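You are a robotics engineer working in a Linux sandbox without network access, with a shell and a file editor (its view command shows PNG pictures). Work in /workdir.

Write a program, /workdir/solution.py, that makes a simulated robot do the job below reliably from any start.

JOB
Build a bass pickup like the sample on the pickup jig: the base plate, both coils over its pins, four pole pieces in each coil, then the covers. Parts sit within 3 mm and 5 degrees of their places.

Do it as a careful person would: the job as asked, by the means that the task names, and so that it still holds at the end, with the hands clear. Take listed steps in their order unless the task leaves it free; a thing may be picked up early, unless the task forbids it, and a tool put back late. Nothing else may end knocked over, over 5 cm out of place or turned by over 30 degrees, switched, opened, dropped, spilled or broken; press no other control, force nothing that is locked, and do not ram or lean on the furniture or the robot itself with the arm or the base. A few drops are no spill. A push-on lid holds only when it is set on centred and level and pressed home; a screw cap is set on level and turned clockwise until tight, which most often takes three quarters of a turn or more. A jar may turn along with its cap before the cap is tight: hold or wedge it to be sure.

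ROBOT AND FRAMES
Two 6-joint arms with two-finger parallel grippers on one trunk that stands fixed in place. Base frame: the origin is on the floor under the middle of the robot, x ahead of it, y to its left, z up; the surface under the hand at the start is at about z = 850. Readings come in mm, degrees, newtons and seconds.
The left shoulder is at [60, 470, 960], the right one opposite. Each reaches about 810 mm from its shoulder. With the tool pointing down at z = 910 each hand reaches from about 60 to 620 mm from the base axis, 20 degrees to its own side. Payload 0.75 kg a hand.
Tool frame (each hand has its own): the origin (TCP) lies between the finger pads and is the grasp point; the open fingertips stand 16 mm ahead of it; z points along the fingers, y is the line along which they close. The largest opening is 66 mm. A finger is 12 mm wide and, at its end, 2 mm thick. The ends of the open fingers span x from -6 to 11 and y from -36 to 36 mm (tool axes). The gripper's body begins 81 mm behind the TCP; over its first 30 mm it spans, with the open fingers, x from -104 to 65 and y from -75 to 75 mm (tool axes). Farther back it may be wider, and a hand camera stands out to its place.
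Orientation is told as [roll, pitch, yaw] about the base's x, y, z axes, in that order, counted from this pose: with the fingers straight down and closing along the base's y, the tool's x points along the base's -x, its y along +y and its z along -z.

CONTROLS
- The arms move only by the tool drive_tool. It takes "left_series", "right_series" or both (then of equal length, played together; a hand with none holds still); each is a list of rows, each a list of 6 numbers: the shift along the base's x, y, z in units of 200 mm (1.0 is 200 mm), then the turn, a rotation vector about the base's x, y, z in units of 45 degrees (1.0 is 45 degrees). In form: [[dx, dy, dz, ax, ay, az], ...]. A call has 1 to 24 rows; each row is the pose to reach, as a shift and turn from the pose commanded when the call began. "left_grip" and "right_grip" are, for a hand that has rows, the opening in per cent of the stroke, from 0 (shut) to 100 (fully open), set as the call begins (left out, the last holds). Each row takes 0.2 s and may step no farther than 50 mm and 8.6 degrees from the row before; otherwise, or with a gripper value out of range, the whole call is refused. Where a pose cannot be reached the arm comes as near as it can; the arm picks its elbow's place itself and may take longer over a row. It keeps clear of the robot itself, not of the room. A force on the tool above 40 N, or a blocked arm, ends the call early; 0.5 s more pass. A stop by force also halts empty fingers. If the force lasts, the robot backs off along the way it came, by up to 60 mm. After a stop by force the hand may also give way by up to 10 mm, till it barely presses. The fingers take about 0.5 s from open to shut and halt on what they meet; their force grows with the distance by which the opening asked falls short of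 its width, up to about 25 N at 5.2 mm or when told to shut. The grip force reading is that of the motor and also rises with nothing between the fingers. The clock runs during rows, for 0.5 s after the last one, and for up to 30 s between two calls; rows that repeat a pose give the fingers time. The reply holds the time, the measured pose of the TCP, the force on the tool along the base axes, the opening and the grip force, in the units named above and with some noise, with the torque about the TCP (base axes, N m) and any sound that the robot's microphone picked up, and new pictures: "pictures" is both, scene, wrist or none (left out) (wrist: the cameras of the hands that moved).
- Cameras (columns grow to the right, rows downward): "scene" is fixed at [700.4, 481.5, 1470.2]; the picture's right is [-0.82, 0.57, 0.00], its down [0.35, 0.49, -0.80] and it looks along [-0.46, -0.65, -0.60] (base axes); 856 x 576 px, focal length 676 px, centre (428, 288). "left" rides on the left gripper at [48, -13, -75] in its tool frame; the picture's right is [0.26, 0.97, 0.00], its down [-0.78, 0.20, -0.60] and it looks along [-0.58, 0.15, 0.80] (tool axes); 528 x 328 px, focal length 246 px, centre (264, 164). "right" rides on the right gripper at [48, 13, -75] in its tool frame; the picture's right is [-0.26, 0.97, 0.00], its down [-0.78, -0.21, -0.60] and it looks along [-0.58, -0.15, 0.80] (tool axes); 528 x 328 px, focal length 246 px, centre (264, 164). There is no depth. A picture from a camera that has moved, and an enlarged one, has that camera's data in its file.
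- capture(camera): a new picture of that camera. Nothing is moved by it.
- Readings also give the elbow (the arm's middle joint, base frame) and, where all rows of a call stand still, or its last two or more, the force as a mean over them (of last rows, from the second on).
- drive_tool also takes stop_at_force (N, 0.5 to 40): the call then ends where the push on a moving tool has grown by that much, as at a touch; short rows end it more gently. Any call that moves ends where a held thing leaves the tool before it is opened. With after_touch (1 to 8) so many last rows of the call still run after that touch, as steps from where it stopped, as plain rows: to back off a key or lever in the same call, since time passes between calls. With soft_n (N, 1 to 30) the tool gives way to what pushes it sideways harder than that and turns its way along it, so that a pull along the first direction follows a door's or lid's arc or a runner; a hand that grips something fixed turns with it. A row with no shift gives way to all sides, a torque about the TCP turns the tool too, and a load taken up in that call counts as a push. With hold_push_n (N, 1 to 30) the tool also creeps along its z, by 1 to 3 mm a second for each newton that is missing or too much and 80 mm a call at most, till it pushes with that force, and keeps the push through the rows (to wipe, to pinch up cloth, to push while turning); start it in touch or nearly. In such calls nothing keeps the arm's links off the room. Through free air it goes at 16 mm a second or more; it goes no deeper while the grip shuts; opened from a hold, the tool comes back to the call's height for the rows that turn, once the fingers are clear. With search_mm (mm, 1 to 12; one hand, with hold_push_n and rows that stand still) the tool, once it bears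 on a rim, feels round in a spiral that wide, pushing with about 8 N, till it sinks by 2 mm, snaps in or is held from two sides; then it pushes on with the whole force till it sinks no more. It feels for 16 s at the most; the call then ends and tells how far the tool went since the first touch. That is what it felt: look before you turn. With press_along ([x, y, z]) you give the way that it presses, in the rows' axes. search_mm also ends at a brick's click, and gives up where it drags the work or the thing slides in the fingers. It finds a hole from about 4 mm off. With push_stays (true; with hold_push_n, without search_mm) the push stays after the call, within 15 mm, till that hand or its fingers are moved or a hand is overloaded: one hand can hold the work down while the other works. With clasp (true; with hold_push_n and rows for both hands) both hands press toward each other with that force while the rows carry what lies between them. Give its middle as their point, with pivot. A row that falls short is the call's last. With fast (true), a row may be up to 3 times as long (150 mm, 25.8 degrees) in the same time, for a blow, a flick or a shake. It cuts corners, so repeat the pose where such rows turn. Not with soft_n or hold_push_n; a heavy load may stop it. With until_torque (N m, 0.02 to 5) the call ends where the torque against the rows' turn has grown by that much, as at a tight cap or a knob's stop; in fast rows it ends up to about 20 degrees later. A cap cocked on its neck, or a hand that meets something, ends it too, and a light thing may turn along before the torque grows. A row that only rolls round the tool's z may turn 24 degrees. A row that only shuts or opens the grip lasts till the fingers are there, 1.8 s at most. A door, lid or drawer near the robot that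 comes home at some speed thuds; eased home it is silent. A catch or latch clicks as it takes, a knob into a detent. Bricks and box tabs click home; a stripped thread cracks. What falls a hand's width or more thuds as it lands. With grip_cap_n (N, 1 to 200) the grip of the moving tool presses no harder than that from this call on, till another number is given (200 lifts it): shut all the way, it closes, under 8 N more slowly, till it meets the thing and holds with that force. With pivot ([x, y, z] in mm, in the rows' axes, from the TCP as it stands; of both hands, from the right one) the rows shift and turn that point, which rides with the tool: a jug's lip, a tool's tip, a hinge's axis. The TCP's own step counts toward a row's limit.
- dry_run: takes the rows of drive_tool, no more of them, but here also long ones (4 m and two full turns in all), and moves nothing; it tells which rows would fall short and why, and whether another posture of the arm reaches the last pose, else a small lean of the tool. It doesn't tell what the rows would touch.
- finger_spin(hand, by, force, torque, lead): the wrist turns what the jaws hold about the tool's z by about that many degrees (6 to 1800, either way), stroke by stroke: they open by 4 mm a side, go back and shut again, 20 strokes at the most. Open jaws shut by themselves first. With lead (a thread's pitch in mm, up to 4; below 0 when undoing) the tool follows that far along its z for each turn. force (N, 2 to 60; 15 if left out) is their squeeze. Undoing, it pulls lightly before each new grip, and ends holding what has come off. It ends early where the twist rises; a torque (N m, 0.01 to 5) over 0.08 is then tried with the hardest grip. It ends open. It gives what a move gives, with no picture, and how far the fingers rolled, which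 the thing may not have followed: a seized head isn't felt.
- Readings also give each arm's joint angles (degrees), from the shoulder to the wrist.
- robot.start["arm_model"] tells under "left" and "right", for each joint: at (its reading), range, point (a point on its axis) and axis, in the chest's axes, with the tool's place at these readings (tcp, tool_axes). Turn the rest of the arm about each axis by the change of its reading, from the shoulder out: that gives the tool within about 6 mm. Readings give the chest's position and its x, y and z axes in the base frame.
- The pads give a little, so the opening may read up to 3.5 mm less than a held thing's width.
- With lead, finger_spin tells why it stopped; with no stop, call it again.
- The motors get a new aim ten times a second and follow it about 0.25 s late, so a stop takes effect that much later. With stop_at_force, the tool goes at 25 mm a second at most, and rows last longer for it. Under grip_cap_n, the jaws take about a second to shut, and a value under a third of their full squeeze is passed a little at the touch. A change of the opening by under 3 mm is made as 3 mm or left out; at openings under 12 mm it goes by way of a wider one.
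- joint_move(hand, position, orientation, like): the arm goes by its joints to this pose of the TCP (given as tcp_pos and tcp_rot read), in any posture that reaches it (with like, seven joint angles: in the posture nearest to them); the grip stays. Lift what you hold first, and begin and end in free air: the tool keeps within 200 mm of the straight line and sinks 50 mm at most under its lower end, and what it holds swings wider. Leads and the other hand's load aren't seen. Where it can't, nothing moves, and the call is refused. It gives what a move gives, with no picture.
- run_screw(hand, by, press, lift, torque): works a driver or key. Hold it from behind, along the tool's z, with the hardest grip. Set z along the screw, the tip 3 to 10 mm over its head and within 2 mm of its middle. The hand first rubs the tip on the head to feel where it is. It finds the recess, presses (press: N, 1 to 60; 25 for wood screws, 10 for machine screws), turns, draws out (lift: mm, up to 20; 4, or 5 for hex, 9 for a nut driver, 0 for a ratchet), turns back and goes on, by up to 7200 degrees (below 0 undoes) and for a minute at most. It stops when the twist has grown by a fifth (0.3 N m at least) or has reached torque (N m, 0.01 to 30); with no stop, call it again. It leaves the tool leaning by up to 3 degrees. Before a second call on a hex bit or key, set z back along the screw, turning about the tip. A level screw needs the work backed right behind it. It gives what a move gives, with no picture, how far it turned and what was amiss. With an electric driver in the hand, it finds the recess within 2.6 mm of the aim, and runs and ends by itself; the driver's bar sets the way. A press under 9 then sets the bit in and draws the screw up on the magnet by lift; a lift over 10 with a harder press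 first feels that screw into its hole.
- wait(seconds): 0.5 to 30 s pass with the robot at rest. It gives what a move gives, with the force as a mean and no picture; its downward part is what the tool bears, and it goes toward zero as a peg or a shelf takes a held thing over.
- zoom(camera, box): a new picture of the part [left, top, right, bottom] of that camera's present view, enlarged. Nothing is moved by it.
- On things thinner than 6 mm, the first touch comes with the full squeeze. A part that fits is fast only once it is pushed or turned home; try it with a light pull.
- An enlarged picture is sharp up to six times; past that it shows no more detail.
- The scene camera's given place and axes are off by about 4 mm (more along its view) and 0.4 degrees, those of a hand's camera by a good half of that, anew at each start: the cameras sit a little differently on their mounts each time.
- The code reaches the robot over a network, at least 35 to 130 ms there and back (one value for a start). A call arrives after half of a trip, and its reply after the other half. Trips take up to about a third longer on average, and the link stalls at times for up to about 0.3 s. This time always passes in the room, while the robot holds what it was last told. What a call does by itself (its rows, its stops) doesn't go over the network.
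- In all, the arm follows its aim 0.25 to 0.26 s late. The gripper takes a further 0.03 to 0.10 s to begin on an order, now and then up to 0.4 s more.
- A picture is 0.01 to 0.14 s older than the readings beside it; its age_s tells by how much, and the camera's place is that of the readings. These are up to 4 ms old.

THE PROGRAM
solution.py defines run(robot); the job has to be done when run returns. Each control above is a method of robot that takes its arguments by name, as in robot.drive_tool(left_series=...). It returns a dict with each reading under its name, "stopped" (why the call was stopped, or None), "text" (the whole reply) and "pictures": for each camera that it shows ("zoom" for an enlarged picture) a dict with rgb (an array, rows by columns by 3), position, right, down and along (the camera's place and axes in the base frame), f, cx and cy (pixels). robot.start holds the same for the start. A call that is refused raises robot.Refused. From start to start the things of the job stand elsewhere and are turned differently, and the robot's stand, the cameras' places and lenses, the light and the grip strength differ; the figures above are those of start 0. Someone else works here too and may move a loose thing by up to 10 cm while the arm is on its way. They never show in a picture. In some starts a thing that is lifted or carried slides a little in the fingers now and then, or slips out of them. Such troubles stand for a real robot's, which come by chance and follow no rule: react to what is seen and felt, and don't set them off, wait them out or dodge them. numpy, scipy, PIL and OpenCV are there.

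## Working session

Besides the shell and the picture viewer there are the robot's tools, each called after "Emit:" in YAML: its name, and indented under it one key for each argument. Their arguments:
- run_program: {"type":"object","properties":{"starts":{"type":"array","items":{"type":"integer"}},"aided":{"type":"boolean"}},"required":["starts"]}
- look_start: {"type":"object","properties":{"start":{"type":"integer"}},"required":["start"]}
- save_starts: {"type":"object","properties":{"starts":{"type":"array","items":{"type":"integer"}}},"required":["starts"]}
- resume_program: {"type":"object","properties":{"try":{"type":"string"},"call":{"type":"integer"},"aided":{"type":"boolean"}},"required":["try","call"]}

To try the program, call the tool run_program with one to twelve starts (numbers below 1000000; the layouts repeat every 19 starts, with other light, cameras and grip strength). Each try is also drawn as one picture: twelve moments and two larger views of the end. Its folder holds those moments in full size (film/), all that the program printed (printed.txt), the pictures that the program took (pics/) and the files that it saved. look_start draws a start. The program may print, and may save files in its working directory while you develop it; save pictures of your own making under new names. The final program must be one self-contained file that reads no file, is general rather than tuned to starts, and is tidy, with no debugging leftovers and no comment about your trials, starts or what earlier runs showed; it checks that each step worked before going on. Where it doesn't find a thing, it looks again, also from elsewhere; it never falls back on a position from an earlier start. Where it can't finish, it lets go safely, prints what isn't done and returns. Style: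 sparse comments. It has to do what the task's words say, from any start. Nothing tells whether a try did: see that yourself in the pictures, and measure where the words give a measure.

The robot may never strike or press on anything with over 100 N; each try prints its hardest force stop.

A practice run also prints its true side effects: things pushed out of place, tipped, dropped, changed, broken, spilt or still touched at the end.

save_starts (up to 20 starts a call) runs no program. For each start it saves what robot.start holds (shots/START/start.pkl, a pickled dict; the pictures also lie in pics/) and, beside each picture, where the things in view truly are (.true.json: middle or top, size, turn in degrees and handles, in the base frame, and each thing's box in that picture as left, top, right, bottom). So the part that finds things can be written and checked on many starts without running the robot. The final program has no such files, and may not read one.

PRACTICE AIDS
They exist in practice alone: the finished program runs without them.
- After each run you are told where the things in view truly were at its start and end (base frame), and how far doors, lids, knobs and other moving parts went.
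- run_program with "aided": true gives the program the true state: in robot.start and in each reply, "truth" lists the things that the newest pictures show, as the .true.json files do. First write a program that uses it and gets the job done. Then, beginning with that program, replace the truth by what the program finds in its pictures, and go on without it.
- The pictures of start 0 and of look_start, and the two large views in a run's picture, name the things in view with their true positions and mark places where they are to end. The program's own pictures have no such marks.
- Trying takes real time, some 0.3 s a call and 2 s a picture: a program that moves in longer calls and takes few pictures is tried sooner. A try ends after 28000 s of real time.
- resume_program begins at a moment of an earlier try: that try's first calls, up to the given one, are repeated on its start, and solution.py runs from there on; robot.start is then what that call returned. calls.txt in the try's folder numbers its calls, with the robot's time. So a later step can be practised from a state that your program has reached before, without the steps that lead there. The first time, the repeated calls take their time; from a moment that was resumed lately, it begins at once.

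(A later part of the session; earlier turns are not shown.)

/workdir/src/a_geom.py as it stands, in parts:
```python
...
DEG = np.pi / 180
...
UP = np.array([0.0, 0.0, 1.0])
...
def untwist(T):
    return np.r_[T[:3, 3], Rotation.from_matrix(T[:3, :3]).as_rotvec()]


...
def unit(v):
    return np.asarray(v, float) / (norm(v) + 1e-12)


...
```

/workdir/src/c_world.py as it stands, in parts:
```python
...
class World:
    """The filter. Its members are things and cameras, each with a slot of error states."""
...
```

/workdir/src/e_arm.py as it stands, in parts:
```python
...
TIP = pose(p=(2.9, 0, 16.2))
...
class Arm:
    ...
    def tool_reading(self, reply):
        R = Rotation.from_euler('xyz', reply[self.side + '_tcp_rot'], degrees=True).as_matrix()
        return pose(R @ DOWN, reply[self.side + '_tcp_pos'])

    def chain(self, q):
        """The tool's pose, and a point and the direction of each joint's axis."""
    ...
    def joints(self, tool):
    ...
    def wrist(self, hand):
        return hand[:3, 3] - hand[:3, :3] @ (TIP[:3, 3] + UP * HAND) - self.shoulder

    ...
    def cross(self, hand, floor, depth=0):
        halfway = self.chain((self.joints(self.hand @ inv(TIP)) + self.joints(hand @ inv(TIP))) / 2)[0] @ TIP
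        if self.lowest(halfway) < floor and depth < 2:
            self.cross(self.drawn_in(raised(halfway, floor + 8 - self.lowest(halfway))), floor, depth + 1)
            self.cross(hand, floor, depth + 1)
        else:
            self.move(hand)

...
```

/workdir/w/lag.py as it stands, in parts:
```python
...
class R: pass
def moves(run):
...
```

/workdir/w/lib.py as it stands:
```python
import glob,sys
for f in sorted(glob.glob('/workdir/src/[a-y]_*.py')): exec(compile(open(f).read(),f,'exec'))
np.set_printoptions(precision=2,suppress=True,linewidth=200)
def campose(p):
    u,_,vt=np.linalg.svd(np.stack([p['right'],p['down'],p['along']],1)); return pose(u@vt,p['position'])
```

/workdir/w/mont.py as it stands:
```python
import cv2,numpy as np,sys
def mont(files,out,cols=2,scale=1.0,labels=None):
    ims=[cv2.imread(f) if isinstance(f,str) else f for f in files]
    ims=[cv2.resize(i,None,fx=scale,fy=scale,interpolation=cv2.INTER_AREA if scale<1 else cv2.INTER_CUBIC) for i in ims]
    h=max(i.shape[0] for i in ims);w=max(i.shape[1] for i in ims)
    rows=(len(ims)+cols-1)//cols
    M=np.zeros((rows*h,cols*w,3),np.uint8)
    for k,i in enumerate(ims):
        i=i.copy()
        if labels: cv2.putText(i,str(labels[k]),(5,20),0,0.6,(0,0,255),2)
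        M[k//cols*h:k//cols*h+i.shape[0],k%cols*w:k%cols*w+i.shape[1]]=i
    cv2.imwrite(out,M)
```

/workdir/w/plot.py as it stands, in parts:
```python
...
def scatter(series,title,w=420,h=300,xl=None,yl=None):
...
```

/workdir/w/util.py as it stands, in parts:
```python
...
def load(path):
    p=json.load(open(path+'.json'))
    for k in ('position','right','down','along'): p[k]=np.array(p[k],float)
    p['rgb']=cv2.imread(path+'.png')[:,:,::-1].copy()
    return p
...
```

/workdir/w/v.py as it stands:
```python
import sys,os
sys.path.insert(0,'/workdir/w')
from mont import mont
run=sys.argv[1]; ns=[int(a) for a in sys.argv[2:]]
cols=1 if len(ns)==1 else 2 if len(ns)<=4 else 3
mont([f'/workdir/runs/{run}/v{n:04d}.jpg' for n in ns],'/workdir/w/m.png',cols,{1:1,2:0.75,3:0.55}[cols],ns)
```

```bash
cd /workdir/runs; cat 011_start8/trace.txt | cut -c1-170 | awk '/ROUTE plate/{f=1} f' | head -62;  grep 'detect pole' 011_start8/trace.txt | grep '\*' | cut -c1-150
```

```text
[251 405s] ROUTE plate [405.2 167.4 862.9] yaw 90.6 tilt 0.0 cost 4.0 left goal [431.9 -47.6 870.3] yaw 90.6 tilt 0.1
[252 408s]       move r [ 250.1 -470.1 1070. ] miss [-0.3  0.2 -0.2] off 0.3 F [0.6, 0.2, -2.4] w 66.1
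[253 410s]       move l [388.5 136.1 919.6] miss [-0.4 -1.5  0.7] off 1.5 F [-4.9, 6.7, -1.2] w 66.1
[254 411s]       move l [388.5 136.1 901.9] miss [-0.4 -0.7  0.3] off 0.8 F [1.3, -1.5, 1.9] w 66.1
[255 412s]     grip l 46.0 -> 45.9
[257 413s]    match plate q 0.64 n 104 chi 3 [ 0.3  0.2 -0.8] [0.1 0.  0. ]
[258 414s]       move l [388.5 136.3 874.9] miss [-0.8  0.2  0.5] off 0.8 F [1.0, -0.8, 2.0] w 45.9
[260 415s]    match plate q 0.60 n 102 chi 1 [-0.1  0.  -0.2] [0.1 0.  0. ]
[261 416s]       move l [388.5 136.3 867.8] miss [-0.6 -0.  -0.4] off 0.6 F [0.7, -0.8, 2.4] w 45.9
[262 417s]       move l [388.5 136.3 861.3] miss [-0.3 -0.6 -0.1] off 0.6 F [0.7, -0.8, 2.9] w 45.9
[263 418s]       move l [388.5 136.3 861.3] miss [-0.8 -0.6 -0.7] off 1.0 F [5.4, -6.6, -1.2] w 45.9
[264 419s]       move l [388.5 136.3 861.3] miss [-0.7 -0.6 -0.5] off 0.9 F [0.6, -0.7, -2.1] w 45.9
[265 420s]     grip l 0 -> 33.3
[266 421s]       move l [388.4 135.5 863.7] miss [ 0.9 -0.5  1.5] off 1.1 F [-1.0, 0.9, -3.7] w 33.3
[267 421s]       move l [388.4 135.5 875.1] miss [ 0.2 -0.1 -1. ] off 0.4 F [0.9, -0.5, -4.7] w 33.3
[268 422s]       move l [388.4 135.5 889.1] miss [ 0.4 -0.5 -0.9] off 0.7 F [0.2, 0.6, -5.1] w 33.3
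[268 422s] picked [ 31.9 -17.    0.4] yaw 180.0 tilt 18.0
[269 423s]       move l [388.8 135.  919.6] miss [ 0.  -0.2 -0.5] off 0.3 F [-0.1, -1.1, -4.9] w 33.3
[270 424s]       move l [402.5  94.  943.5] miss [ 0.8  0.4 -1.5] off 1.2 F [-7.4, 7.5, -4.8] w 33.3
[271 426s]       move l [415.2  56.2 953.3] miss [ 1.1  0.  -0.4] off 1.4 F [-4.7, 4.7, -1.8] w 33.3
[272 427s]       move l [431.4  18.7 947.2] miss [ 0.5 -0.1  0.2] off 0.7 F [-2.5, 3.3, -0.9] w 33.3
[273 429s]       move l [448.6 -15.5 919.6] miss [ 0.1  1.2 -0.9] off 1.3 F [1.6, -1.6, 1.8] w 33.3
[274 430s]       move l [448.6 -15.5 895.2] miss [-0.8  0.9 -3.3] off 1.4 F [10.7, -12.8, -0.7] w 33.3
[276 431s]    in hand q 0.54 0.54 n 87 change [-0.2 -0.1 -2.3] [-0.1 -0.1  0.1] wide [-0.4 -0.2 -0. ]
[276 431s]    match jig q 0.65 n 24 chi 2 [0.2 0.2 0.5] [ 0.2 -0.  -0.1]
[276 431s]    match coil q 0.69 n 98 chi 3 [0.1 0.7 0.5] [-0.   0.2 -0.2]
[277 432s]       move l [448.6 -15.5 883.9] miss [-1.1  0.6 -2.4] off 1.3 F [10.8, -11.5, -2.5] w 33.3
[278 433s]       move l [448.6 -15.5 879.9] miss [-1.1  0.6 -0.3] off 1.3 F [-1.5, 0.9, -2.5] w 33.3
[279 434s]       move l [448.6 -15.5 879.9] miss [ 0.4 -0.2  0.6] off 0.6 F [-7.6, 7.6, -1.9] w 33.3
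[281 435s]    in hand q 0.58 0.58 n 85 change [-0.2 -0.  -2.2] [-0.1 -0.1  0.2] wide [-0.6 -0.1  0.1]
[281 435s]    match jig q 0.68 n 22 chi 1 [ 0.1 -0.1  0.3] [ 0.  -0.1  0. ]
[281 435s]    match coil q 0.68 n 108 chi 1 [ 0.2  0.2 -0. ] [-0.1  0.1 -0. ]
[282 436s]       move l [448.5 -15.4 879.5] miss [-1.   1.1 -2.5] off 1.7 F [10.6, -10.7, -0.9] w 33.3
[283 437s]       move l [448.5 -15.4 879.5] miss [ 1.6 -1.2  4.6] off 2.0 F [0.4, -0.5, -4.0] w 33.3
[284 438s]       move l [448.5 -15.4 879.5] miss [ 0.1  0.8 -2.2] off 0.9 F [0.8, -0.9, 0.2] w 33.3
[285 438s]       move l [448.5 -15.4 879.5] miss [ 0.2 -0.2  2.2] off 0.3 F [-2.2, 2.8, -4.6] w 33.3
[286 439s]       move l [448.5 -15.4 874. ] miss [ 0.   0.3 -2. ] off 0.7 F [2.2, -2.3, 0.9] w 33.3
[287 440s]       move l [448.5 -15.4 868.1] miss [ 0.5 -0.3  0.4] off 0.7 F [2.3, -0.7, 5.5] w 33.3
[288 441s]       move l [449.  -15.7 868.3] miss [-0.2  0.3  0.3] off 0.5 F [-2.9, 2.5, -2.3] w 33.3
[289 442s]     grip l 41.0 -> 41.4
[290 443s]       move l [449.8 -15.6 869. ] miss [-0.3  0.4 -0.3] off 0.5 F [1.0, -1.5, -2.3] w 41.4
[291 444s]       move l [449.8 -15.6 880.4] miss [ 0.3 -0.5  5.1] off 0.6 F [1.1, -1.9, -2.2] w 41.4
[292 445s]       move l [449.8 -15.6 892.4] miss [0.8 0.1 1.5] off 0.8 F [-6.5, 6.9, -1.7] w 41.4
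[294 446s]    match jig q 0.64 n 65 chi 3 [ 0.  -0.1  0.6] [ 0.1  0.1 -0.2]
[294 446s]    match coil q 0.69 n 132 chi 1 [ 0.  -0.1 -0.2] [-0.1  0.   0. ]
[294 446s]    match plate q 0.50 n 103 chi 1 [ 0.1  0.4 -0.2] [ 0.1  0.  -0. ]
[294 446s]    match plate+ q 0.54 n 105 chi 144 [ 0.2  0.5 -1.6] [-1.3 -0.5 -0.2]
[294 446s] NOT SEATED plate [ 0.81 -3.07]
[294 446s] PRESS
[295 447s]       move l [450.5 -15.5 919.9] miss [-0.1  0.2 -0.2] off 0.2 F [-7.7, 8.6, -2.6] w 41.4
[296 448s]       move l [426.1 -40.3 919.6] miss [-3.7 -1.9  0.3] off 4.1 F [-8.1, 9.1, -1.6] w 41.4
[297 449s]       move l [429.7 -44.7 898.4] miss [ 1.2 -1.1  2.8] off 1.6 F [-2.6, 3.2, 0.9] w 41.4
[298 450s]     grip l 16 -> 16.5
[299 451s]       move l [431.8 -47.2 887.4] miss [-0.8  1.5 -4.3] off 1.7 F [-6.8, 8.7, -2.1] w 16.5
[300 452s]       move l [431.8 -47.2 887.4] miss [ 2.3 -0.6  3.8] off 2.4 F [1.1, -0.8, -3.3] w 16.5
[301 453s]       move l [431.8 -47.2 887.4] miss [ 2.3 -0.3  5. ] off 2.3 F [10.9, -12.8, 0.4] w 16.5
[302 453s]       move l [431.8 -47.2 872.4] miss [ 1.  -1.4  3.4] off 1.7 F [1.6, -1.7, 2.2] w 16.5
[302 453s]     BLOCKED [1.7 3.4] 2.2
[303 454s]       move l [432.8 -48.6 876.4] miss [-0.5  0.5 -0.9] off 0.8 F [-2.8, 3.3, -2.7] w 16.5
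[304 455s]       move l [432.5 -48.3 887.8] miss [ 0.4 -0.6  8.6] off 0.7 F [-3.4, 4.1, -2.6] w 16.5
[305 456s]       move l [430.7 -46.1 899.8] miss [-0.4  0.3  3.9] off 0.5 F [11.2, -12.8, 1.4] w 16.5
[306 457s]     grip l 46.0 -> 46.5
[34 40s]   detect pole *(480,294,9 t0)0.61 *(379,266,9 t0)0.61 *(538,307,9 t0)0.59 *(337,184,9 t0)0.58 *(465,235,9 t0)0.57 (501,107,17 t0)0.35 (541,10
[101 204s]   detect pole *(499,108,17 t0)0.49 (499,108,17 t0)0.46 (497,110,17 t26)0.42 (496,109,17 t27)0.40 hints 6
```

```bash
cd /workdir/w; grep EXAMINE ../runs/011_start4/trace.txt | awk '{print $1,$5,$6,$7,$8,$9}' | head -16 | tr '\n' ';'; grep -A3 EXAMINE ../runs/011_start4/trace.txt | grep detect | head -12 | cut -c1-130; python3 - <<'E'
from mont import mont
mont(['/workdir/runs/011_start8/v0045.jpg','/workdir/runs/011_start8/v0048.jpg','/workdir/runs/011_start8/v0051.jpg','/workdir/runs/011_start8/v0101.jpg','/workdir/runs/011_start4/v0359.jpg','/workdir/runs/011_start4/v0322.jpg'],'/workdir/w/m.png',3,0.55,[45,48,51,101,359,322])
E
```

```text
[45 [ 644. -118. 860.] 25;[48 [ 635. -285. 860.] 25;[51 [ 260. -500. 860.] 25;[54 [356. -94. 860.] 25 ;[57 [ 656. -156. 854.] 25;[60 [439. 25. 854.] 25 ;[64 [ 271. -435. 854.] 25;[68 [583. 96. 854.] 25 ;[83 [ 636. -307. 860.] 25;[87 [470. 10. 867.] 25 ;[91 [272. 7. 854.] 25 ;[94 [ 450. -120. 860.] 55;[98 [ 401. -128. 874.] 25;[101 [450. -30. 860.] 55 ;[104 [ 360. -120. 860.] 55;[107 [ 334. -101. 854.] 25;[48 62s]   detect pole (651,-143,4 t89)0.19 (651,-115,4 t89)0.17 (658,-107,9 t0)0.17 (651,-131,4 t89)0.16 hints 2
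[51 65s]   detect pole (644,-264,9 t0)0.26 (644,-264,9 t0)0.22 (662,-262,4 t89)0.20 (646,-268,4 t89)0.18 hints 2
[54 69s]   detect pole (231,-480,9 t0)0.19 (231,-480,9 t0)0.14 (247,-477,4 t89)0.13 (231,-472,9 t0)0.13 hints 2
[60 106s]   detect pole (683,-131,4 t89)0.18 (683,-131,4 t89)0.15 (668,-162,4 t89)0.13 (684,-137,9 t0)0.12 hints 2
[72 124s]   detect pole (605,97,4 t89)0.15 (592,71,4 t89)0.14 (595,69,9 t0)0.12 (605,97,4 t89)0.11 hints 2
[87 144s]   detect pole (660,-294,4 t89)0.29 (656,-290,9 t0)0.18 (660,-294,4 t89)0.17 (656,-290,9 t0)0.12 hints 1
[94 182s]   detect pole (298,6,4 t89)0.14 (294,-1,4 t89)0.14 (294,-1,4 t89)0.12 (300,-4,4 t89)0.11 hints 1
[113 209s]   detect pole (331,-72,19 t89)0.17 (354,-43,19 t89)0.13 (331,-13,24 t0)0.13 (369,-45,10 t89)0.13 hints 3
[119 216s]   detect pole (498,-70,4 t89)0.12 (531,-67,4 t89)0.06 (586,-89,4 t89)0.06 (498,-70,4 t89)0.05 hints 0
[122 220s]   detect pole (506,4,17 t27)0.18 (509,-51,18 t89)0.18 (506,6,17 t27)0.16 (506,7,17 t27)0.16 hints 2
[133 240s]   detect pole (391,-201,29 t0)0.16 (361,-204,24 t89)0.14 (403,-204,21 t0)0.11 (361,-194,16 t89)0.11 hints 2
[146 260s]   detect pole (371,67,23 t0)0.23 (371,67,23 t0)0.17 (335,61,10 t89)0.12 (400,93,4 t89)0.11 hints 1
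```

View /workdir/w/m.png

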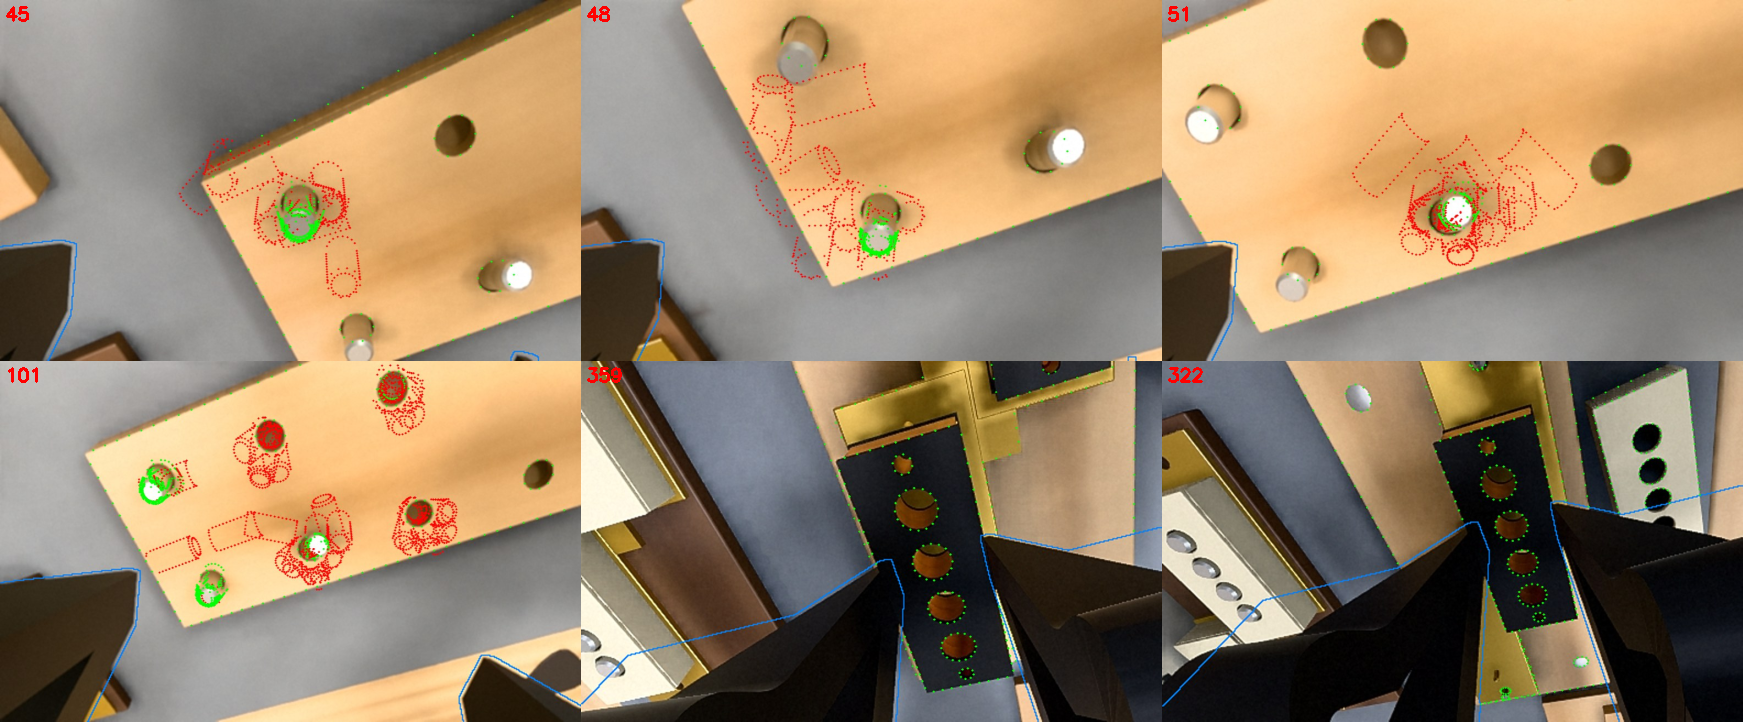

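```bash
cd /workdir/w; grep -A8 'EXAMINE pole \[439' ../runs/011_start4/trace.txt | cut -c1-150;  grep -A9 'EXAMINE pole \[450.  60' ../runs/011_start4/trace.txt | cut -c1-150 | grep detect; ls ../runs/011_start4/pics | sed -n '1,200p' | grep png | tr '\n' ' ' | cut -c1-900; python3 v.py 011_start4 64
```

```text
[60 106s] EXAMINE pole [439.  25. 854.] 25
[61 109s]       move r [ 250.1 -470.1 1070.2] miss [-0.1  0.9 -0.4] off 0.9 F [3.1, 0.6, 0.8] w 65.9
[62 111s]       move l [421.1  39.3 936.9] miss [-2.1 -1.4  0.1] off 2.5 F [-6.2, 7.2, -1.2] w 65.9
[64 112s]    match holder q 0.71 n 64 chi 1 [-0.3 -0.4  0.1] [-0.2 -0.  -0.1]
[64 112s]    match plate q 0.65 n 22 chi 2 [ 0.1 -0.3  0.4] [ 0.  -0.  -0.1]
[64 112s]   detect pole (438,24,4 t89)0.34 (438,24,4 t89)0.28 (430,31,9 t0)0.21 (438,24,9 t0)0.19 hints 1
[64 112s] EXAMINE pole [ 271. -435.  854.] 25
[65 116s]       move l [ 250.1  469.9 1070.2] miss [ 0.6 -0.5 -0.3] off 0.8 F [3.5, -1.0, 1.2] w 65.9
[66 117s]       move r [ 257.9 -431.6  934.9] miss [-0.5  0.3 -0.4] off 0.6 F [0.3, -0.8, 1.6] w 65.9
[143 253s]   detect pole (439,24,9 t0)0.18 (474,91,18 t26)0.17 (436,20,4 t89)0.17 (466,10,18 t27)0.16 hints 5
[146 260s]   detect pole (371,67,23 t0)0.23 (371,67,23 t0)0.17 (335,61,10 t89)0.12 (400,93,4 t89)0.11 hints 1
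000_left.png 000_right.png 000_scene.png 003_scene.png 004_zoom.png 005_zoom.png 006_zoom.png 007_zoom.png 008_zoom.png 009_zoom.png 010_zoom.png 015_zoom.png 017_left.png 021_left.png 025_left.png 031_zoom.png 033_right.png 036_right.png 040_right.png 043_scene.png 044_zoom.png 045_zoom.png 046_zoom.png 047_zoom.png 048_zoom.png 049_zoom.png 050_zoom.png 051_zoom.png 055_zoom.png 058_zoom.png 062_zoom.png 066_zoom.png 070_zoom.png 075_zoom.png 080_zoom.png 084_zoom.png 088_scene.png 089_zoom.png 090_zoom.png 091_zoom.png 092_zoom.png 093_zoom.png 094_zoom.png 095_zoom.png 096_zoom.png 101_zoom.png 106_zoom.png 110_zoom.png 114_zoom.png 118_zoom.png 121_zoom.png 125_zoom.png 128_zoom.png 131_zoom.png 135_zoom.png 138_zoom.png 141_zoom.png 146_zoom.png 150_zoom.png 154_zoom.png 157_zoom.png 160_zoom.png 165_zoom.png 168_zoom.png 171_zoom.png 176_zoom.png 179_zoom.png 182_zoom.png 185_zoom
```

View /workdir/w/m.png

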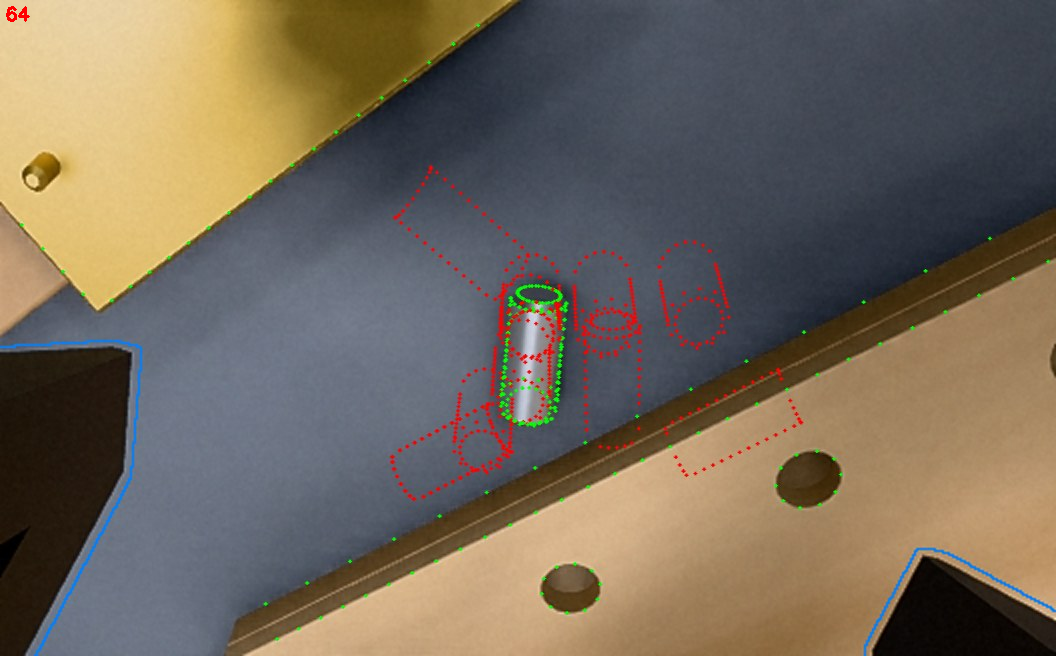

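```bash
cd /workdir/w; cat lag.py plot.py
```

```text
from lib import *
import pickle
class R: pass
def moves(run):
    L=pickle.load(open(f'/workdir/runs/{run}/log.pkl','rb')); r=R(); r.start=dict(L[0][2]); r.start['pictures']=r.start['cams']
    arms={s:Arm(r,World(),s) for s in ('left','right')}; out={'left':[],'right':[]}
    for n,(name,kw,rep) in enumerate(L[1:],1):
        if 'left_tcp_pos' not in rep: continue
        for s,a in arms.items():
            q=a.joints(a.tool_reading(rep))
            if name=='joint_move' and kw['hand']==s:
                c=a.joints(pose(Rotation.from_euler('xyz',kw['orientation'],degrees=True).as_matrix()@DOWN,kw['position']))
                out[s].append(np.r_[n,a.q/DEG,c/DEG,q/DEG,a.loads(q)[[1,2,4],[0,1,2]],rep[s+'_force']])
            a.q=q
    return {s:np.array(v) for s,v in out.items()}
if __name__=='__main__':
    import matplotlib; matplotlib.use('Agg'); import matplotlib.pyplot as plt
import cv2,numpy as np
def scatter(series,title,w=420,h=300,xl=None,yl=None):
    im=np.full((h,w,3),255,np.uint8); X=np.concatenate([s[0] for s in series]); Y=np.concatenate([s[1] for s in series])
    xl=xl or (X.min(),X.max()+1e-6); yl=yl or (np.percentile(Y,0.5),np.percentile(Y,99.5)+1e-6)
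    f=lambda x,y:(int(40+(x-xl[0])/(xl[1]-xl[0])*(w-50)),int(h-20-(y-yl[0])/(yl[1]-yl[0])*(h-40)))
    for t in np.linspace(*yl,5): cv2.line(im,f(xl[0],t),f(xl[1],t),(220,220,220)); cv2.putText(im,'%.2f'%t,(0,f(0,t)[1]),0,0.35,(0,0,0))
    for t in np.linspace(*xl,5): cv2.putText(im,'%.2f'%t,(f(t,0)[0]-15,h-5),0,0.35,(0,0,0))
    for x,y,c in series:
        for a,b in zip(x,y): cv2.circle(im,f(a,b),2,c,-1)
    cv2.putText(im,title,(50,14),0,0.45,(0,0,0)); return im
```

```bash
cd /workdir/w; cat > t12.py <<'E'
from lag import *
from plot import scatter
ims=[]
for run,side in (('011_start8','left'),('011_start9','left'),('011_start4','right'),('011_start0','right')):
    D=moves(run)[side]; b,c,q,ld=D[:,1:7],D[:,7:13],D[:,13:19],D[:,19:22]
    for j in (0,1,2):
        d=q[:,j]-b[:,j]; e=c[:,j]-q[:,j]; x=ld[:,0] if j<2 else ld[:,1]
        S=[(x[m],e[m],col) for m,col in ((d>3,(255,160,160)),((d>0.3)&(d<=3),(255,0,0)),(d<-3,(160,160,255)),((d<-0.3)&(d>=-3),(0,0,255)),(abs(d)<=0.3,(0,170,0)))]
        ims.append(scatter(S,f'{run} {side} j{j} cmd-res vs load',w=520,h=270,yl=(-0.6,0.6) if j==0 else (-2.6,0.6) if j==1 else (-1.6,0.6)))
cv2.imwrite('m.png',np.vstack([np.hstack(ims[i:i+3]) for i in range(0,12,3)]))
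E
python3 t12.py
```

```text
(no output)
```

View /workdir/w/m.png

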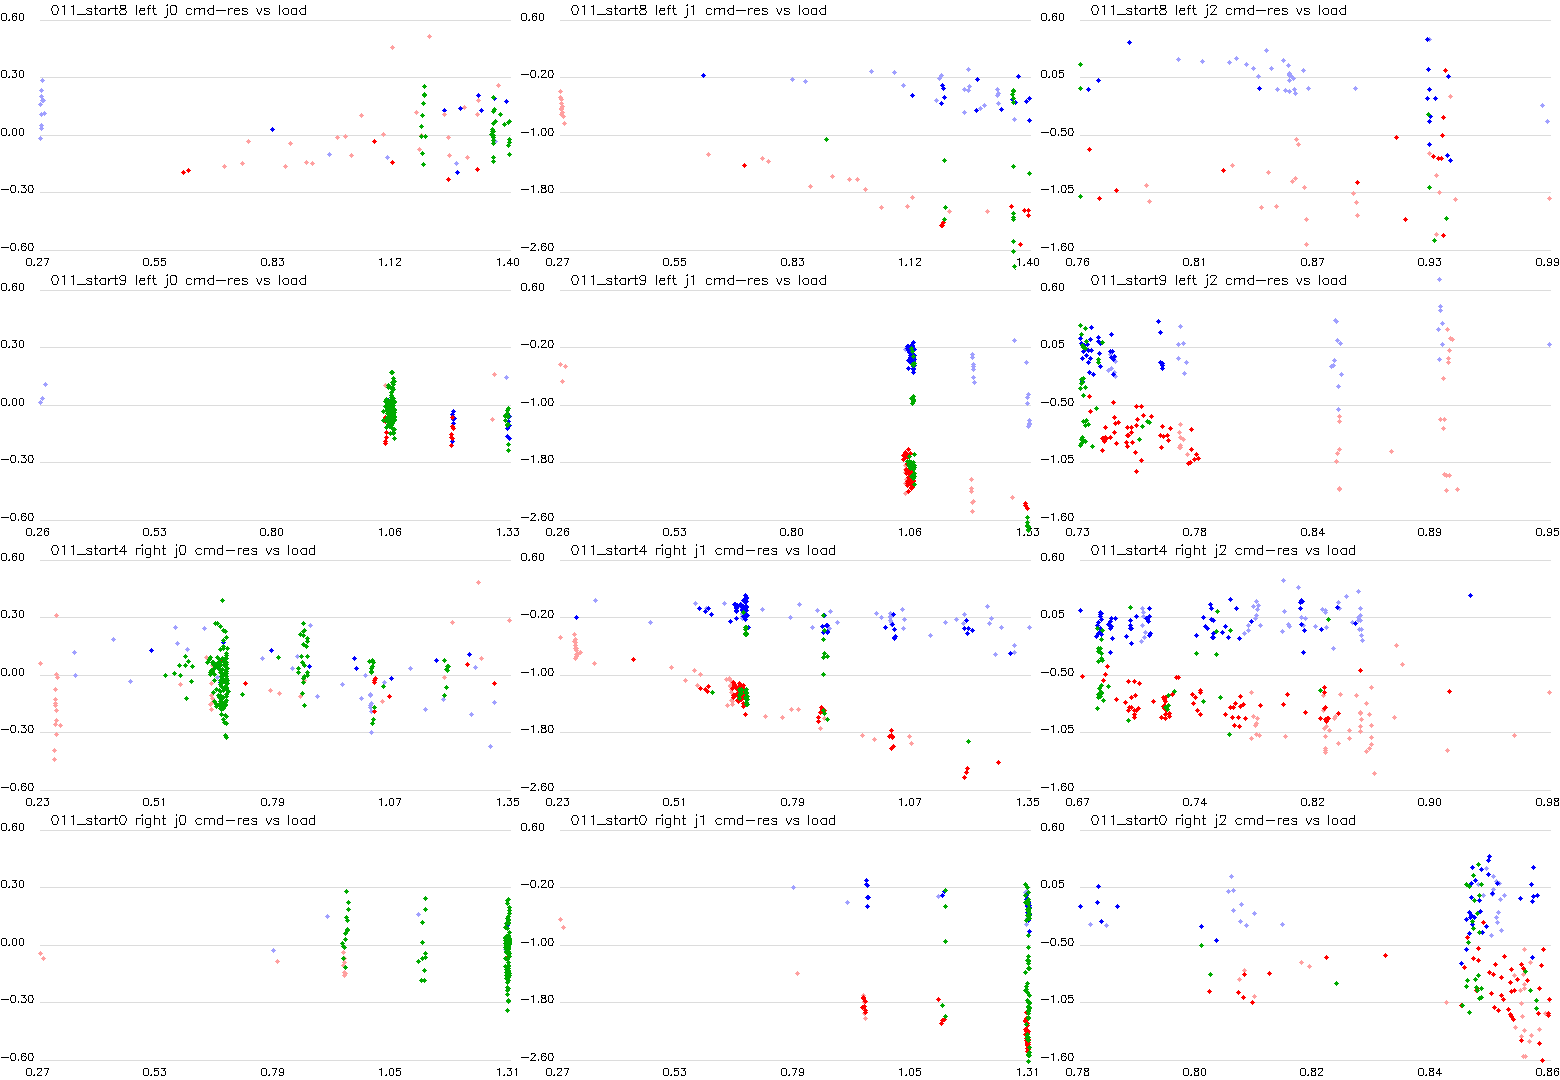

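```bash
cd /workdir/w; cat > t13.py <<'E'
from lag import *
from plot import scatter
for run,s in (('011_start8','left'),('011_start9','left'),('011_start4','right'),('011_start0','right')):
    L=pickle.load(open(f'/workdir/runs/{run}/log.pkl','rb')); r=R(); r.start=dict(L[0][2]); r.start['pictures']=r.start['cams']
    a=Arm(r,World(),s); rows=[]
    for name,kw,rep in L[1:]:
        if 'left_tcp_pos' not in rep: continue
        T=a.tool_reading(rep); q=a.joints(T)/DEG; jr=np.delete(rep[s+'_joint angles'],2)*([-1,1,1,-1,1,-1] if s=='left' else np.ones(6))
        F=a.chain(jr*DEG)[0]
        rows.append(np.r_[norm(a.wrist(T@TIP)),q-jr,untwist(inv(F)@T)*[1,1,1,1/DEG,1/DEG,1/DEG],rep[s+'_joint angles'][2]])
    D=np.array(rows)
    for lo,hi in ((0,500),(500,570),(570,600)):
        m=(D[:,0]>lo)&(D[:,0]<=hi)
        if m.sum()>5: print(run,s,lo,m.sum(),'dq mean',D[m,1:7].mean(0),'sd',D[m,1:7].std(0),'pose mean',D[m,7:13].mean(0),'sd',D[m,7:13].std(0))
print([ (n,r.get('right_joint angles'),r.get('right_tcp_pos'),r.get('right_tcp_rot')) for n,k,r in L[50:57]])
E
python3 t13.py
```

```text
011_start8 left 0 139 dq mean [ 0.02 -0.04  0.04  0.01 -0.04 -0.02] sd [0.05 0.04 0.05 0.04 0.05 0.07] pose mean [ 0.06  0.1   0.03 -0.01 -0.04 -0.04] sd [0.18 0.23 0.21 0.04 0.06 0.05]
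011_start8 left 500 35 dq mean [ 0.   -0.05  0.1   0.01 -0.1  -0.06] sd [0.03 0.05 0.07 0.05 0.06 0.05] pose mean [ 0.04  0.04  0.06 -0.02 -0.06 -0.05] sd [0.22 0.25 0.3  0.04 0.05 0.04]
011_start8 left 570 60 dq mean [-0.01 -0.05  0.09  0.01 -0.05 -0.04] sd [0.03 0.06 0.11 0.05 0.1  0.05] pose mean [-0.03  0.2   0.03 -0.01 -0.05 -0.03] sd [0.24 0.29 0.32 0.04 0.05 0.05]
011_start9 left 0 198 dq mean [ 0.   -0.    0.03 -0.02 -0.06 -0.04] sd [0.03 0.04 0.05 0.04 0.05 0.04] pose mean [-0.12 -0.02  0.14 -0.   -0.04 -0.04] sd [0.21 0.23 0.29 0.05 0.05 0.05]
011_start9 left 500 18 dq mean [ 0.    0.02  0.02  0.02 -0.04 -0.04] sd [0.04 0.04 0.05 0.04 0.06 0.04] pose mean [-0.16  0.01  0.28 -0.02 -0.02 -0.04] sd [0.28 0.24 0.25 0.05 0.05 0.06]
011_start9 left 570 36 dq mean [-0.   -0.    0.01  0.02  0.   -0.06] sd [0.04 0.06 0.12 0.06 0.09 0.06] pose mean [-0.11  0.03  0.05  0.01 -0.05 -0.04] sd [0.31 0.27 0.37 0.04 0.06 0.05]
011_start4 right 0 394 dq mean [ 0.01  0.    0.05  0.04 -0.08  0.04] sd [0.04 0.04 0.05 0.05 0.05 0.06] pose mean [-0.12  0.1   0.27 -0.   -0.05  0.05] sd [0.24 0.24 0.24 0.05 0.05 0.05]
011_start4 right 500 35 dq mean [ 0.03 -0.    0.05  0.02 -0.08  0.06] sd [0.04 0.06 0.08 0.03 0.06 0.05] pose mean [-0.05  0.24  0.26 -0.01 -0.03  0.04] sd [0.19 0.38 0.35 0.03 0.05 0.05]
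011_start4 right 570 20 dq mean [ 0.03 -0.04  0.11 -0.01 -0.12  0.06] sd [0.03 0.07 0.12 0.04 0.07 0.06] pose mean [-0.01  0.2   0.22  0.01 -0.04  0.04] sd [0.19 0.29 0.36 0.04 0.05 0.05]
011_start0 right 0 53 dq mean [-0.03 -0.01  0.01  0.02 -0.02 -0.  ] sd [0.04 0.04 0.06 0.04 0.06 0.05] pose mean [-0.01 -0.08 -0.04  0.   -0.05  0.04] sd [0.26 0.22 0.29 0.04 0.06 0.04]
011_start0 right 500 54 dq mean [-0.01 -0.06  0.1   0.02 -0.07  0.05] sd [0.03 0.05 0.1  0.05 0.07 0.05] pose mean [ 0.01 -0.04 -0.04  0.01 -0.04  0.07] sd [0.31 0.29 0.33 0.06 0.05 0.06]
011_start0 right 570 131 dq mean [-0.   -0.05  0.08  0.02 -0.07  0.03] sd [0.03 0.05 0.09 0.04 0.06 0.04] pose mean [-0.02  0.03 -0.1   0.01 -0.05  0.04] sd [0.24 0.26 0.35 0.05 0.05 0.05]
[('joint_move', [56.4, 46.7, 0.0, 48.5, -0.9, 85.1, -41.1], [370.8, -7.7, 895.8], [-0.5, 0.7, 97.5]), ('joint_move', [56.4, 46.1, 0.0, 42.8, -0.9, 91.5, -41.1], [370.4, -8.4, 931.9], [-0.5, 0.7, 97.4]), ('joint_move', [36.4, 16.4, 0.0, 92.7, -0.8, 71.0, -53.6], [403.2, -219.8, 932.4], [-0.3, 0.6, 90.2]), ('joint_move', [36.4, 18.3, 0.0, 95.4, -0.8, 66.5, -53.7], [403.0, -219.6, 905.5], [-0.2, 0.7, 90.4]), ('wait', [36.4, 18.4, 0.0, 95.5, -0.8, 66.5, -53.7], [402.9, -219.7, 905.0], [-0.2, 0.7, 90.4]), ('capture', None, None, None), ('joint_move', [36.5, 16.5, 0.0, 92.5, -0.9, 71.4, -53.7], [403.0, -220.2, 932.8], [-0.1, 1.0, 90.4])]
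```

```bash
cd /workdir/w; cat > t14.py <<'E'
from lag import *
run,s,a,b=sys.argv[1],sys.argv[2],int(sys.argv[3]),int(sys.argv[4])
D=moves(run)[s]
for r in D[(D[:,0]>=a)&(D[:,0]<=b)]:
    b_,c,q=r[1:7],r[7:13],r[13:19]
    print(int(r[0]),'q',q[[1,2,4]].round(1),'moved',(q-b_)[[0,1,2,4]],'cmd-res',(c-q)[[0,1,2,4]],'F',r[22:25])
E
python3 t14.py 011_start8 left 274 305; python3 t14.py 011_start0 right 56 90
```

```text
274 q [50.6 40.8 74.5] moved [ 0.02 -0.04  5.2  -4.8 ] cmd-res [ 0.07 -2.9   0.41 -0.69] F [ 10.7 -12.8  -0.7]
277 q [50.3 43.3 72. ] moved [ 0.02 -0.2   2.47 -2.48] cmd-res [ 0.13 -2.83  0.13 -0.43] F [ 10.8 -11.5  -2.5]
278 q [50.1 44.  71.3] moved [-0.07 -0.17  0.71 -0.71] cmd-res [ 0.12 -2.18 -0.06 -0.4 ] F [-1.5  0.9 -2.5]
279 q [50.  44.1 70.8] moved [ 0.06 -0.11  0.13 -0.55] cmd-res [ 0.19 -0.39 -1.51  0.14] F [-7.6  7.6 -1.9]
282 q [50.1 44.5 70.9] moved [0.01 0.04 0.52 0.07] cmd-res [ 0.06 -2.48 -0.15 -0.16] F [ 10.6 -10.7  -0.9]
283 q [50.  43.7 71. ] moved [ 0.04 -0.18 -0.84  0.05] cmd-res [-0.03 -2.62 -0.73 -0.41] F [ 0.4 -0.5 -4. ]
284 q [50.1 44.5 70.6] moved [-0.03  0.16  0.87 -0.34] cmd-res [-0.14 -0.55 -0.32 -0.08] F [ 0.8 -0.9  0.2]
285 q [50.1 43.8 71.2] moved [-0.02 -0.02 -0.76  0.62] cmd-res [-0.05 -2.15 -0.71 -0.12] F [-2.2  2.8 -4.6]
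286 q [50.2 45.4 69.5] moved [ 0.03  0.12  1.63 -1.72] cmd-res [-0.   -0.49 -0.59  0.18] F [ 2.2 -2.3  0.9]
287 q [50.3 45.9 68.7] moved [ 0.01  0.1   0.53 -0.84] cmd-res [-0.12 -0.38 -0.37  0.1 ] F [ 2.3 -0.7  5.5]
288 q [50.3 45.9 68.8] moved [ 0.04 -0.02  0.01  0.11] cmd-res [-0.01 -1.43 -0.31 -0.36] F [-2.9  2.5 -2.3]
290 q [50.2 46.1 68.6] moved [ 0.01 -0.02 -0.04  0.2 ] cmd-res [ 0.02 -2.09 -1.    0.08] F [ 1.  -1.5 -2.3]
291 q [49.1 45.1 69.8] moved [-0.01 -1.07 -1.05  1.28] cmd-res [ 0.   -1.99 -1.46  0.63] F [ 1.1 -1.9 -2.2]
292 q [49.6 42.5 72.4] moved [ 0.01  0.45 -2.58  2.61] cmd-res [ 0.02 -0.5  -0.72  0.06] F [-6.5  6.9 -1.7]
295 q [49.6 37.4 77.4] moved [-0.    0.01 -5.03  4.92] cmd-res [ 0.03 -0.44 -1.05  0.27] F [-7.7  8.6 -2.6]
296 q [51.6 33.5 79.2] moved [-3.79  2.01 -3.95  1.82] cmd-res [ 0.26 -0.19 -1.45  0.41] F [-8.1  9.1 -1.6]
297 q [54.2 32.1 77.6] moved [ 0.4   2.59 -1.31 -1.63] cmd-res [ 0.17 -0.53 -0.33 -0.49] F [-2.6  3.2  0.9]
299 q [55.9 32.2 77. ] moved [-0.    1.25  0.49 -0.78] cmd-res [-0.03 -0.79 -0.15 -0.63] F [-6.8  8.7 -2.1]
300 q [55.7 31.2 76.9] moved [-0.01 -0.2  -0.98 -0.02] cmd-res [-0.04 -2.91  0.12 -0.66] F [ 1.1 -0.8 -3.3]
301 q [54.8 32.8 75.9] moved [ 0.01 -0.88  1.55 -1.05] cmd-res [-0.05 -2.05 -0.74  0.33] F [ 10.9 -12.8   0.4]
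302 q [55.4 34.9 73.7] moved [ 0.    0.56  2.08 -2.22] cmd-res [-0.1  -0.5   0.06 -0.29] F [ 1.6 -1.7  2.2]
303 q [55.3 35.1 73.7] moved [-0.   -0.11  0.24  0.01] cmd-res [ 0.07 -1.53 -1.29  0.32] F [-2.8  3.3 -2.7]
304 q [54.8 32.1 76.5] moved [ 0.01 -0.42 -3.05  2.77] cmd-res [ 0.07 -2.11 -0.13 -0.45] F [-3.4  4.1 -2.6]
305 q [53.5 33.3 76.9] moved [-0.01 -1.37  1.2   0.43] cmd-res [ 0.05 -2.05 -0.69  0.29] F [ 11.2 -12.8   1.4]
56 q [16.5 92.5 71.4] moved [ 0.02 -1.8  -2.96  5.02] cmd-res [-0.01 -1.85 -0.95  0.21] F [ 0.6  0.9 -5.1]
57 q [46.4 41.8 91.9] moved [ 20.21  29.89 -50.75  20.49] cmd-res [-0.11 -0.63 -0.79  0.09] F [-5.5 -8.8 -3. ]
58 q [47.  49.2 83.8] moved [-0.3   0.57  7.47 -8.11] cmd-res [-0.11 -0.57 -0.19 -0.17] F [-0.3  0.5  1. ]
61 q [47.4 50.7 81.9] moved [ 0.01  0.36  1.33 -1.76] cmd-res [-0.02 -0.56 -0.07 -0.23] F [0.2 0.2 0.8]
62 q [47.3 51.6 81. ] moved [-0.02 -0.07  0.82 -0.83] cmd-res [-0.02 -0.28 -0.31 -0.2 ] F [2.1 2.7 7.5]
63 q [47.3 51.5 81.1] moved [ 0.01  0.02 -0.06  0.04] cmd-res [ 0.01 -1.26 -0.28 -0.22] F [-2.2 -3.6 -0.4]
65 q [47.4 51.3 81.3] moved [-0.02  0.04 -0.22  0.19] cmd-res [ 0.04 -1.96 -0.83  0.2 ] F [ 0.  -0.1 -2.4]
66 q [46.6 50.  82.9] moved [ 0.01 -0.72 -1.29  1.59] cmd-res [ 0.09 -2.12 -0.86  0.41] F [ 1.6  3.5 -1.8]
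67 q [46.4 48.3 85. ] moved [ 0.02 -0.24 -1.72  2.1 ] cmd-res [ 0.05 -2.27 -0.72  0.27] F [ 1.1  1.5 -2.4]
71 q [46.3 47.9 85.3] moved [ 0.01 -0.02 -0.03 -0.09] cmd-res [ 0.01 -1.66 -0.94  0.48] F [6.3 9.2 0.2]
72 q [46.  45.9 87.6] moved [ 0.01 -0.32 -2.02  2.34] cmd-res [-0.03 -2.18 -0.7   0.13] F [ 3.4  3.8 -2.2]
73 q [45.9 43.4 90.4] moved [ 0.   -0.1  -2.55  2.79] cmd-res [-0.04 -0.66 -1.44  0.72] F [-4.4 -5.5 -1.8]
74 q [46.2 45.1 88.5] moved [ 0.02  0.36  1.71 -1.85] cmd-res [-0.22 -0.41 -0.08 -0.11] F [-0.1  0.7  1.7]
77 q [46.9 49.2 84.1] moved [-0.13  0.67  4.08 -4.42] cmd-res [-0.12 -0.55  0.03 -0.47] F [1.  1.1 2. ]
80 q [47.3 49.7 83.1] moved [ 0.07  0.23  0.61 -1.12] cmd-res [ 0.17 -0.63  0.31 -0.54] F [0.7 0.9 2.2]
81 q [47.5 50.8 81.7] moved [ 0.01  0.24  1.12 -1.37] cmd-res [ 0.01 -0.56  0.25 -0.47] F [-0.2  0.2  1.4]
83 q [47.4 51.1 81.5] moved [ 0.03  0.03 -0.2   0.25] cmd-res [-0.03 -1.93 -0.91  0.2 ] F [-0.7 -1.4 -4. ]
84 q [47.  49.8 83.3] moved [-0.   -0.36 -1.29  1.79] cmd-res [-0.13 -2.45 -0.96  0.21] F [ 1.2  1.9 -4.5]
85 q [46.8 47.7 85.7] moved [-0.02 -0.26 -2.12  2.38] cmd-res [-0.09 -2.61 -0.73  0.15] F [ 0.9  2.  -4.3]
86 q [46.4 41.9 91.9] moved [ 0.   -0.32 -5.73  6.19] cmd-res [-0.   -2.38 -0.94  0.22] F [ 0.5  2.5 -4.4]
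87 q [16.4 92.9 70.9] moved [-20.   -30.07  51.01 -20.99] cmd-res [-0.11 -1.89 -0.11 -0.09] F [ 5.8  4.1 -1.4]
88 q [18.2 95.4 66.7] moved [ 0.12  1.86  2.46 -4.18] cmd-res [ 0.13 -0.47  0.06 -0.37] F [1.5 0.3 0.1]
```

```bash
cd /workdir/w; cat > t15.py <<'E'
from lag import *
import glob
from plot import scatter
rows=[]
for run in ('011_start8','011_start9','011_start4','011_start0','009_start0','009_start9'):
    L=pickle.load(open(f'/workdir/runs/{run}/log.pkl','rb')); r=R(); r.start=dict(L[0][2]); r.start['pictures']=r.start['cams']
    for s,D in moves(run).items():
        a=Arm(r,World(),s)
        if len(D)<60: continue
        b,c,q,ld=D[:,1:7],D[:,7:13],D[:,13:19],D[:,19:22]; d=q-b; e=c-q
        ok=(np.abs(d[:,[1,2,4]])>0.25).all(1)&(np.abs(d[:,:3]).max(1)<12)
        res=np.zeros_like(e)
        for j in (1,2,4):
            A=np.c_[d[:,j]>0,d[:,j]<0,(d[:,j]>0)*ld[:,0],(d[:,j]<0)*ld[:,0]].astype(float)
            x=np.linalg.lstsq(A[ok],e[ok,j],rcond=1e-2)[0]; res[:,j]=e[:,j]-A@x
        for i in np.flatnonzero(ok):
            T0=a.chain(c[i]*DEG)[0]; T1=a.chain((c[i]-res[i])*DEG)[0]; w=a.wrist(T0@TIP); u=unit(w); out=unit(np.r_[w[:2],0]); tang=np.cross(np.cross(UP,out),u)
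            dw=a.wrist(T1@TIP)-w; dp=T1[:3,3]-T0[:3,3]
            rows.append(np.r_[norm(w),res[i,[1,2,4]],dw@u,dw@tang,-res[i,[1,2,4]].sum(),dp@out,dp[2],(np.round(T0[:3,3])-T0[:3,3])@out,(np.round(T0[:3,3])-T0[:3,3])[2],np.sign(d[i,2]),np.abs(d[i,2])])
D=np.array(rows)
for lo,hi in ((0,450),(450,520),(520,570),(570,600)):
    m=(D[:,0]>lo)&(D[:,0]<=hi); print(lo,m.sum(),'sd j1 j2 j4 | radial tang pitch | out z',D[m,1:9].std(0),'corr j1j2 %.2f j2j4 %.2f'%(np.corrcoef(D[m,1],D[m,2])[0,1],np.corrcoef(D[m,2],D[m,3])[0,1]),'round %.2f %.2f'%(np.corrcoef(D[m,7],D[m,9])[0,1],np.corrcoef(D[m,8],D[m,10])[0,1]))
m=D[:,0]>540
cv2.imwrite('m.png',np.hstack([scatter([(D[m,2],D[m,1],(255,0,0))],'j1 vs j2'),scatter([(D[:,0],D[:,4],(255,0,0))],'radial vs span'),scatter([(D[m,12]*D[m,11],D[m,4],(255,0,0))],'radial vs move')]))
E
python3 t15.py
```

```text
0 214 sd j1 j2 j4 | radial tang pitch | out z [0.1  0.12 0.15 0.48 0.49 0.14 0.33 0.48] corr j1j2 -0.67 j2j4 -0.85 round -0.02 0.00
450 150 sd j1 j2 j4 | radial tang pitch | out z [0.12 0.14 0.17 0.44 0.74 0.15 0.29 0.67] corr j1j2 -0.69 j2j4 -0.91 round 0.11 -0.04
520 54 sd j1 j2 j4 | radial tang pitch | out z [0.12 0.18 0.19 0.43 0.89 0.17 0.38 0.86] corr j1j2 -0.62 j2j4 -0.88 round 0.02 0.02
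570 92 sd j1 j2 j4 | radial tang pitch | out z [0.15 0.28 0.23 0.39 1.31 0.17 0.43 1.35] corr j1j2 -0.62 j2j4 -0.89 round 0.20 0.07
```

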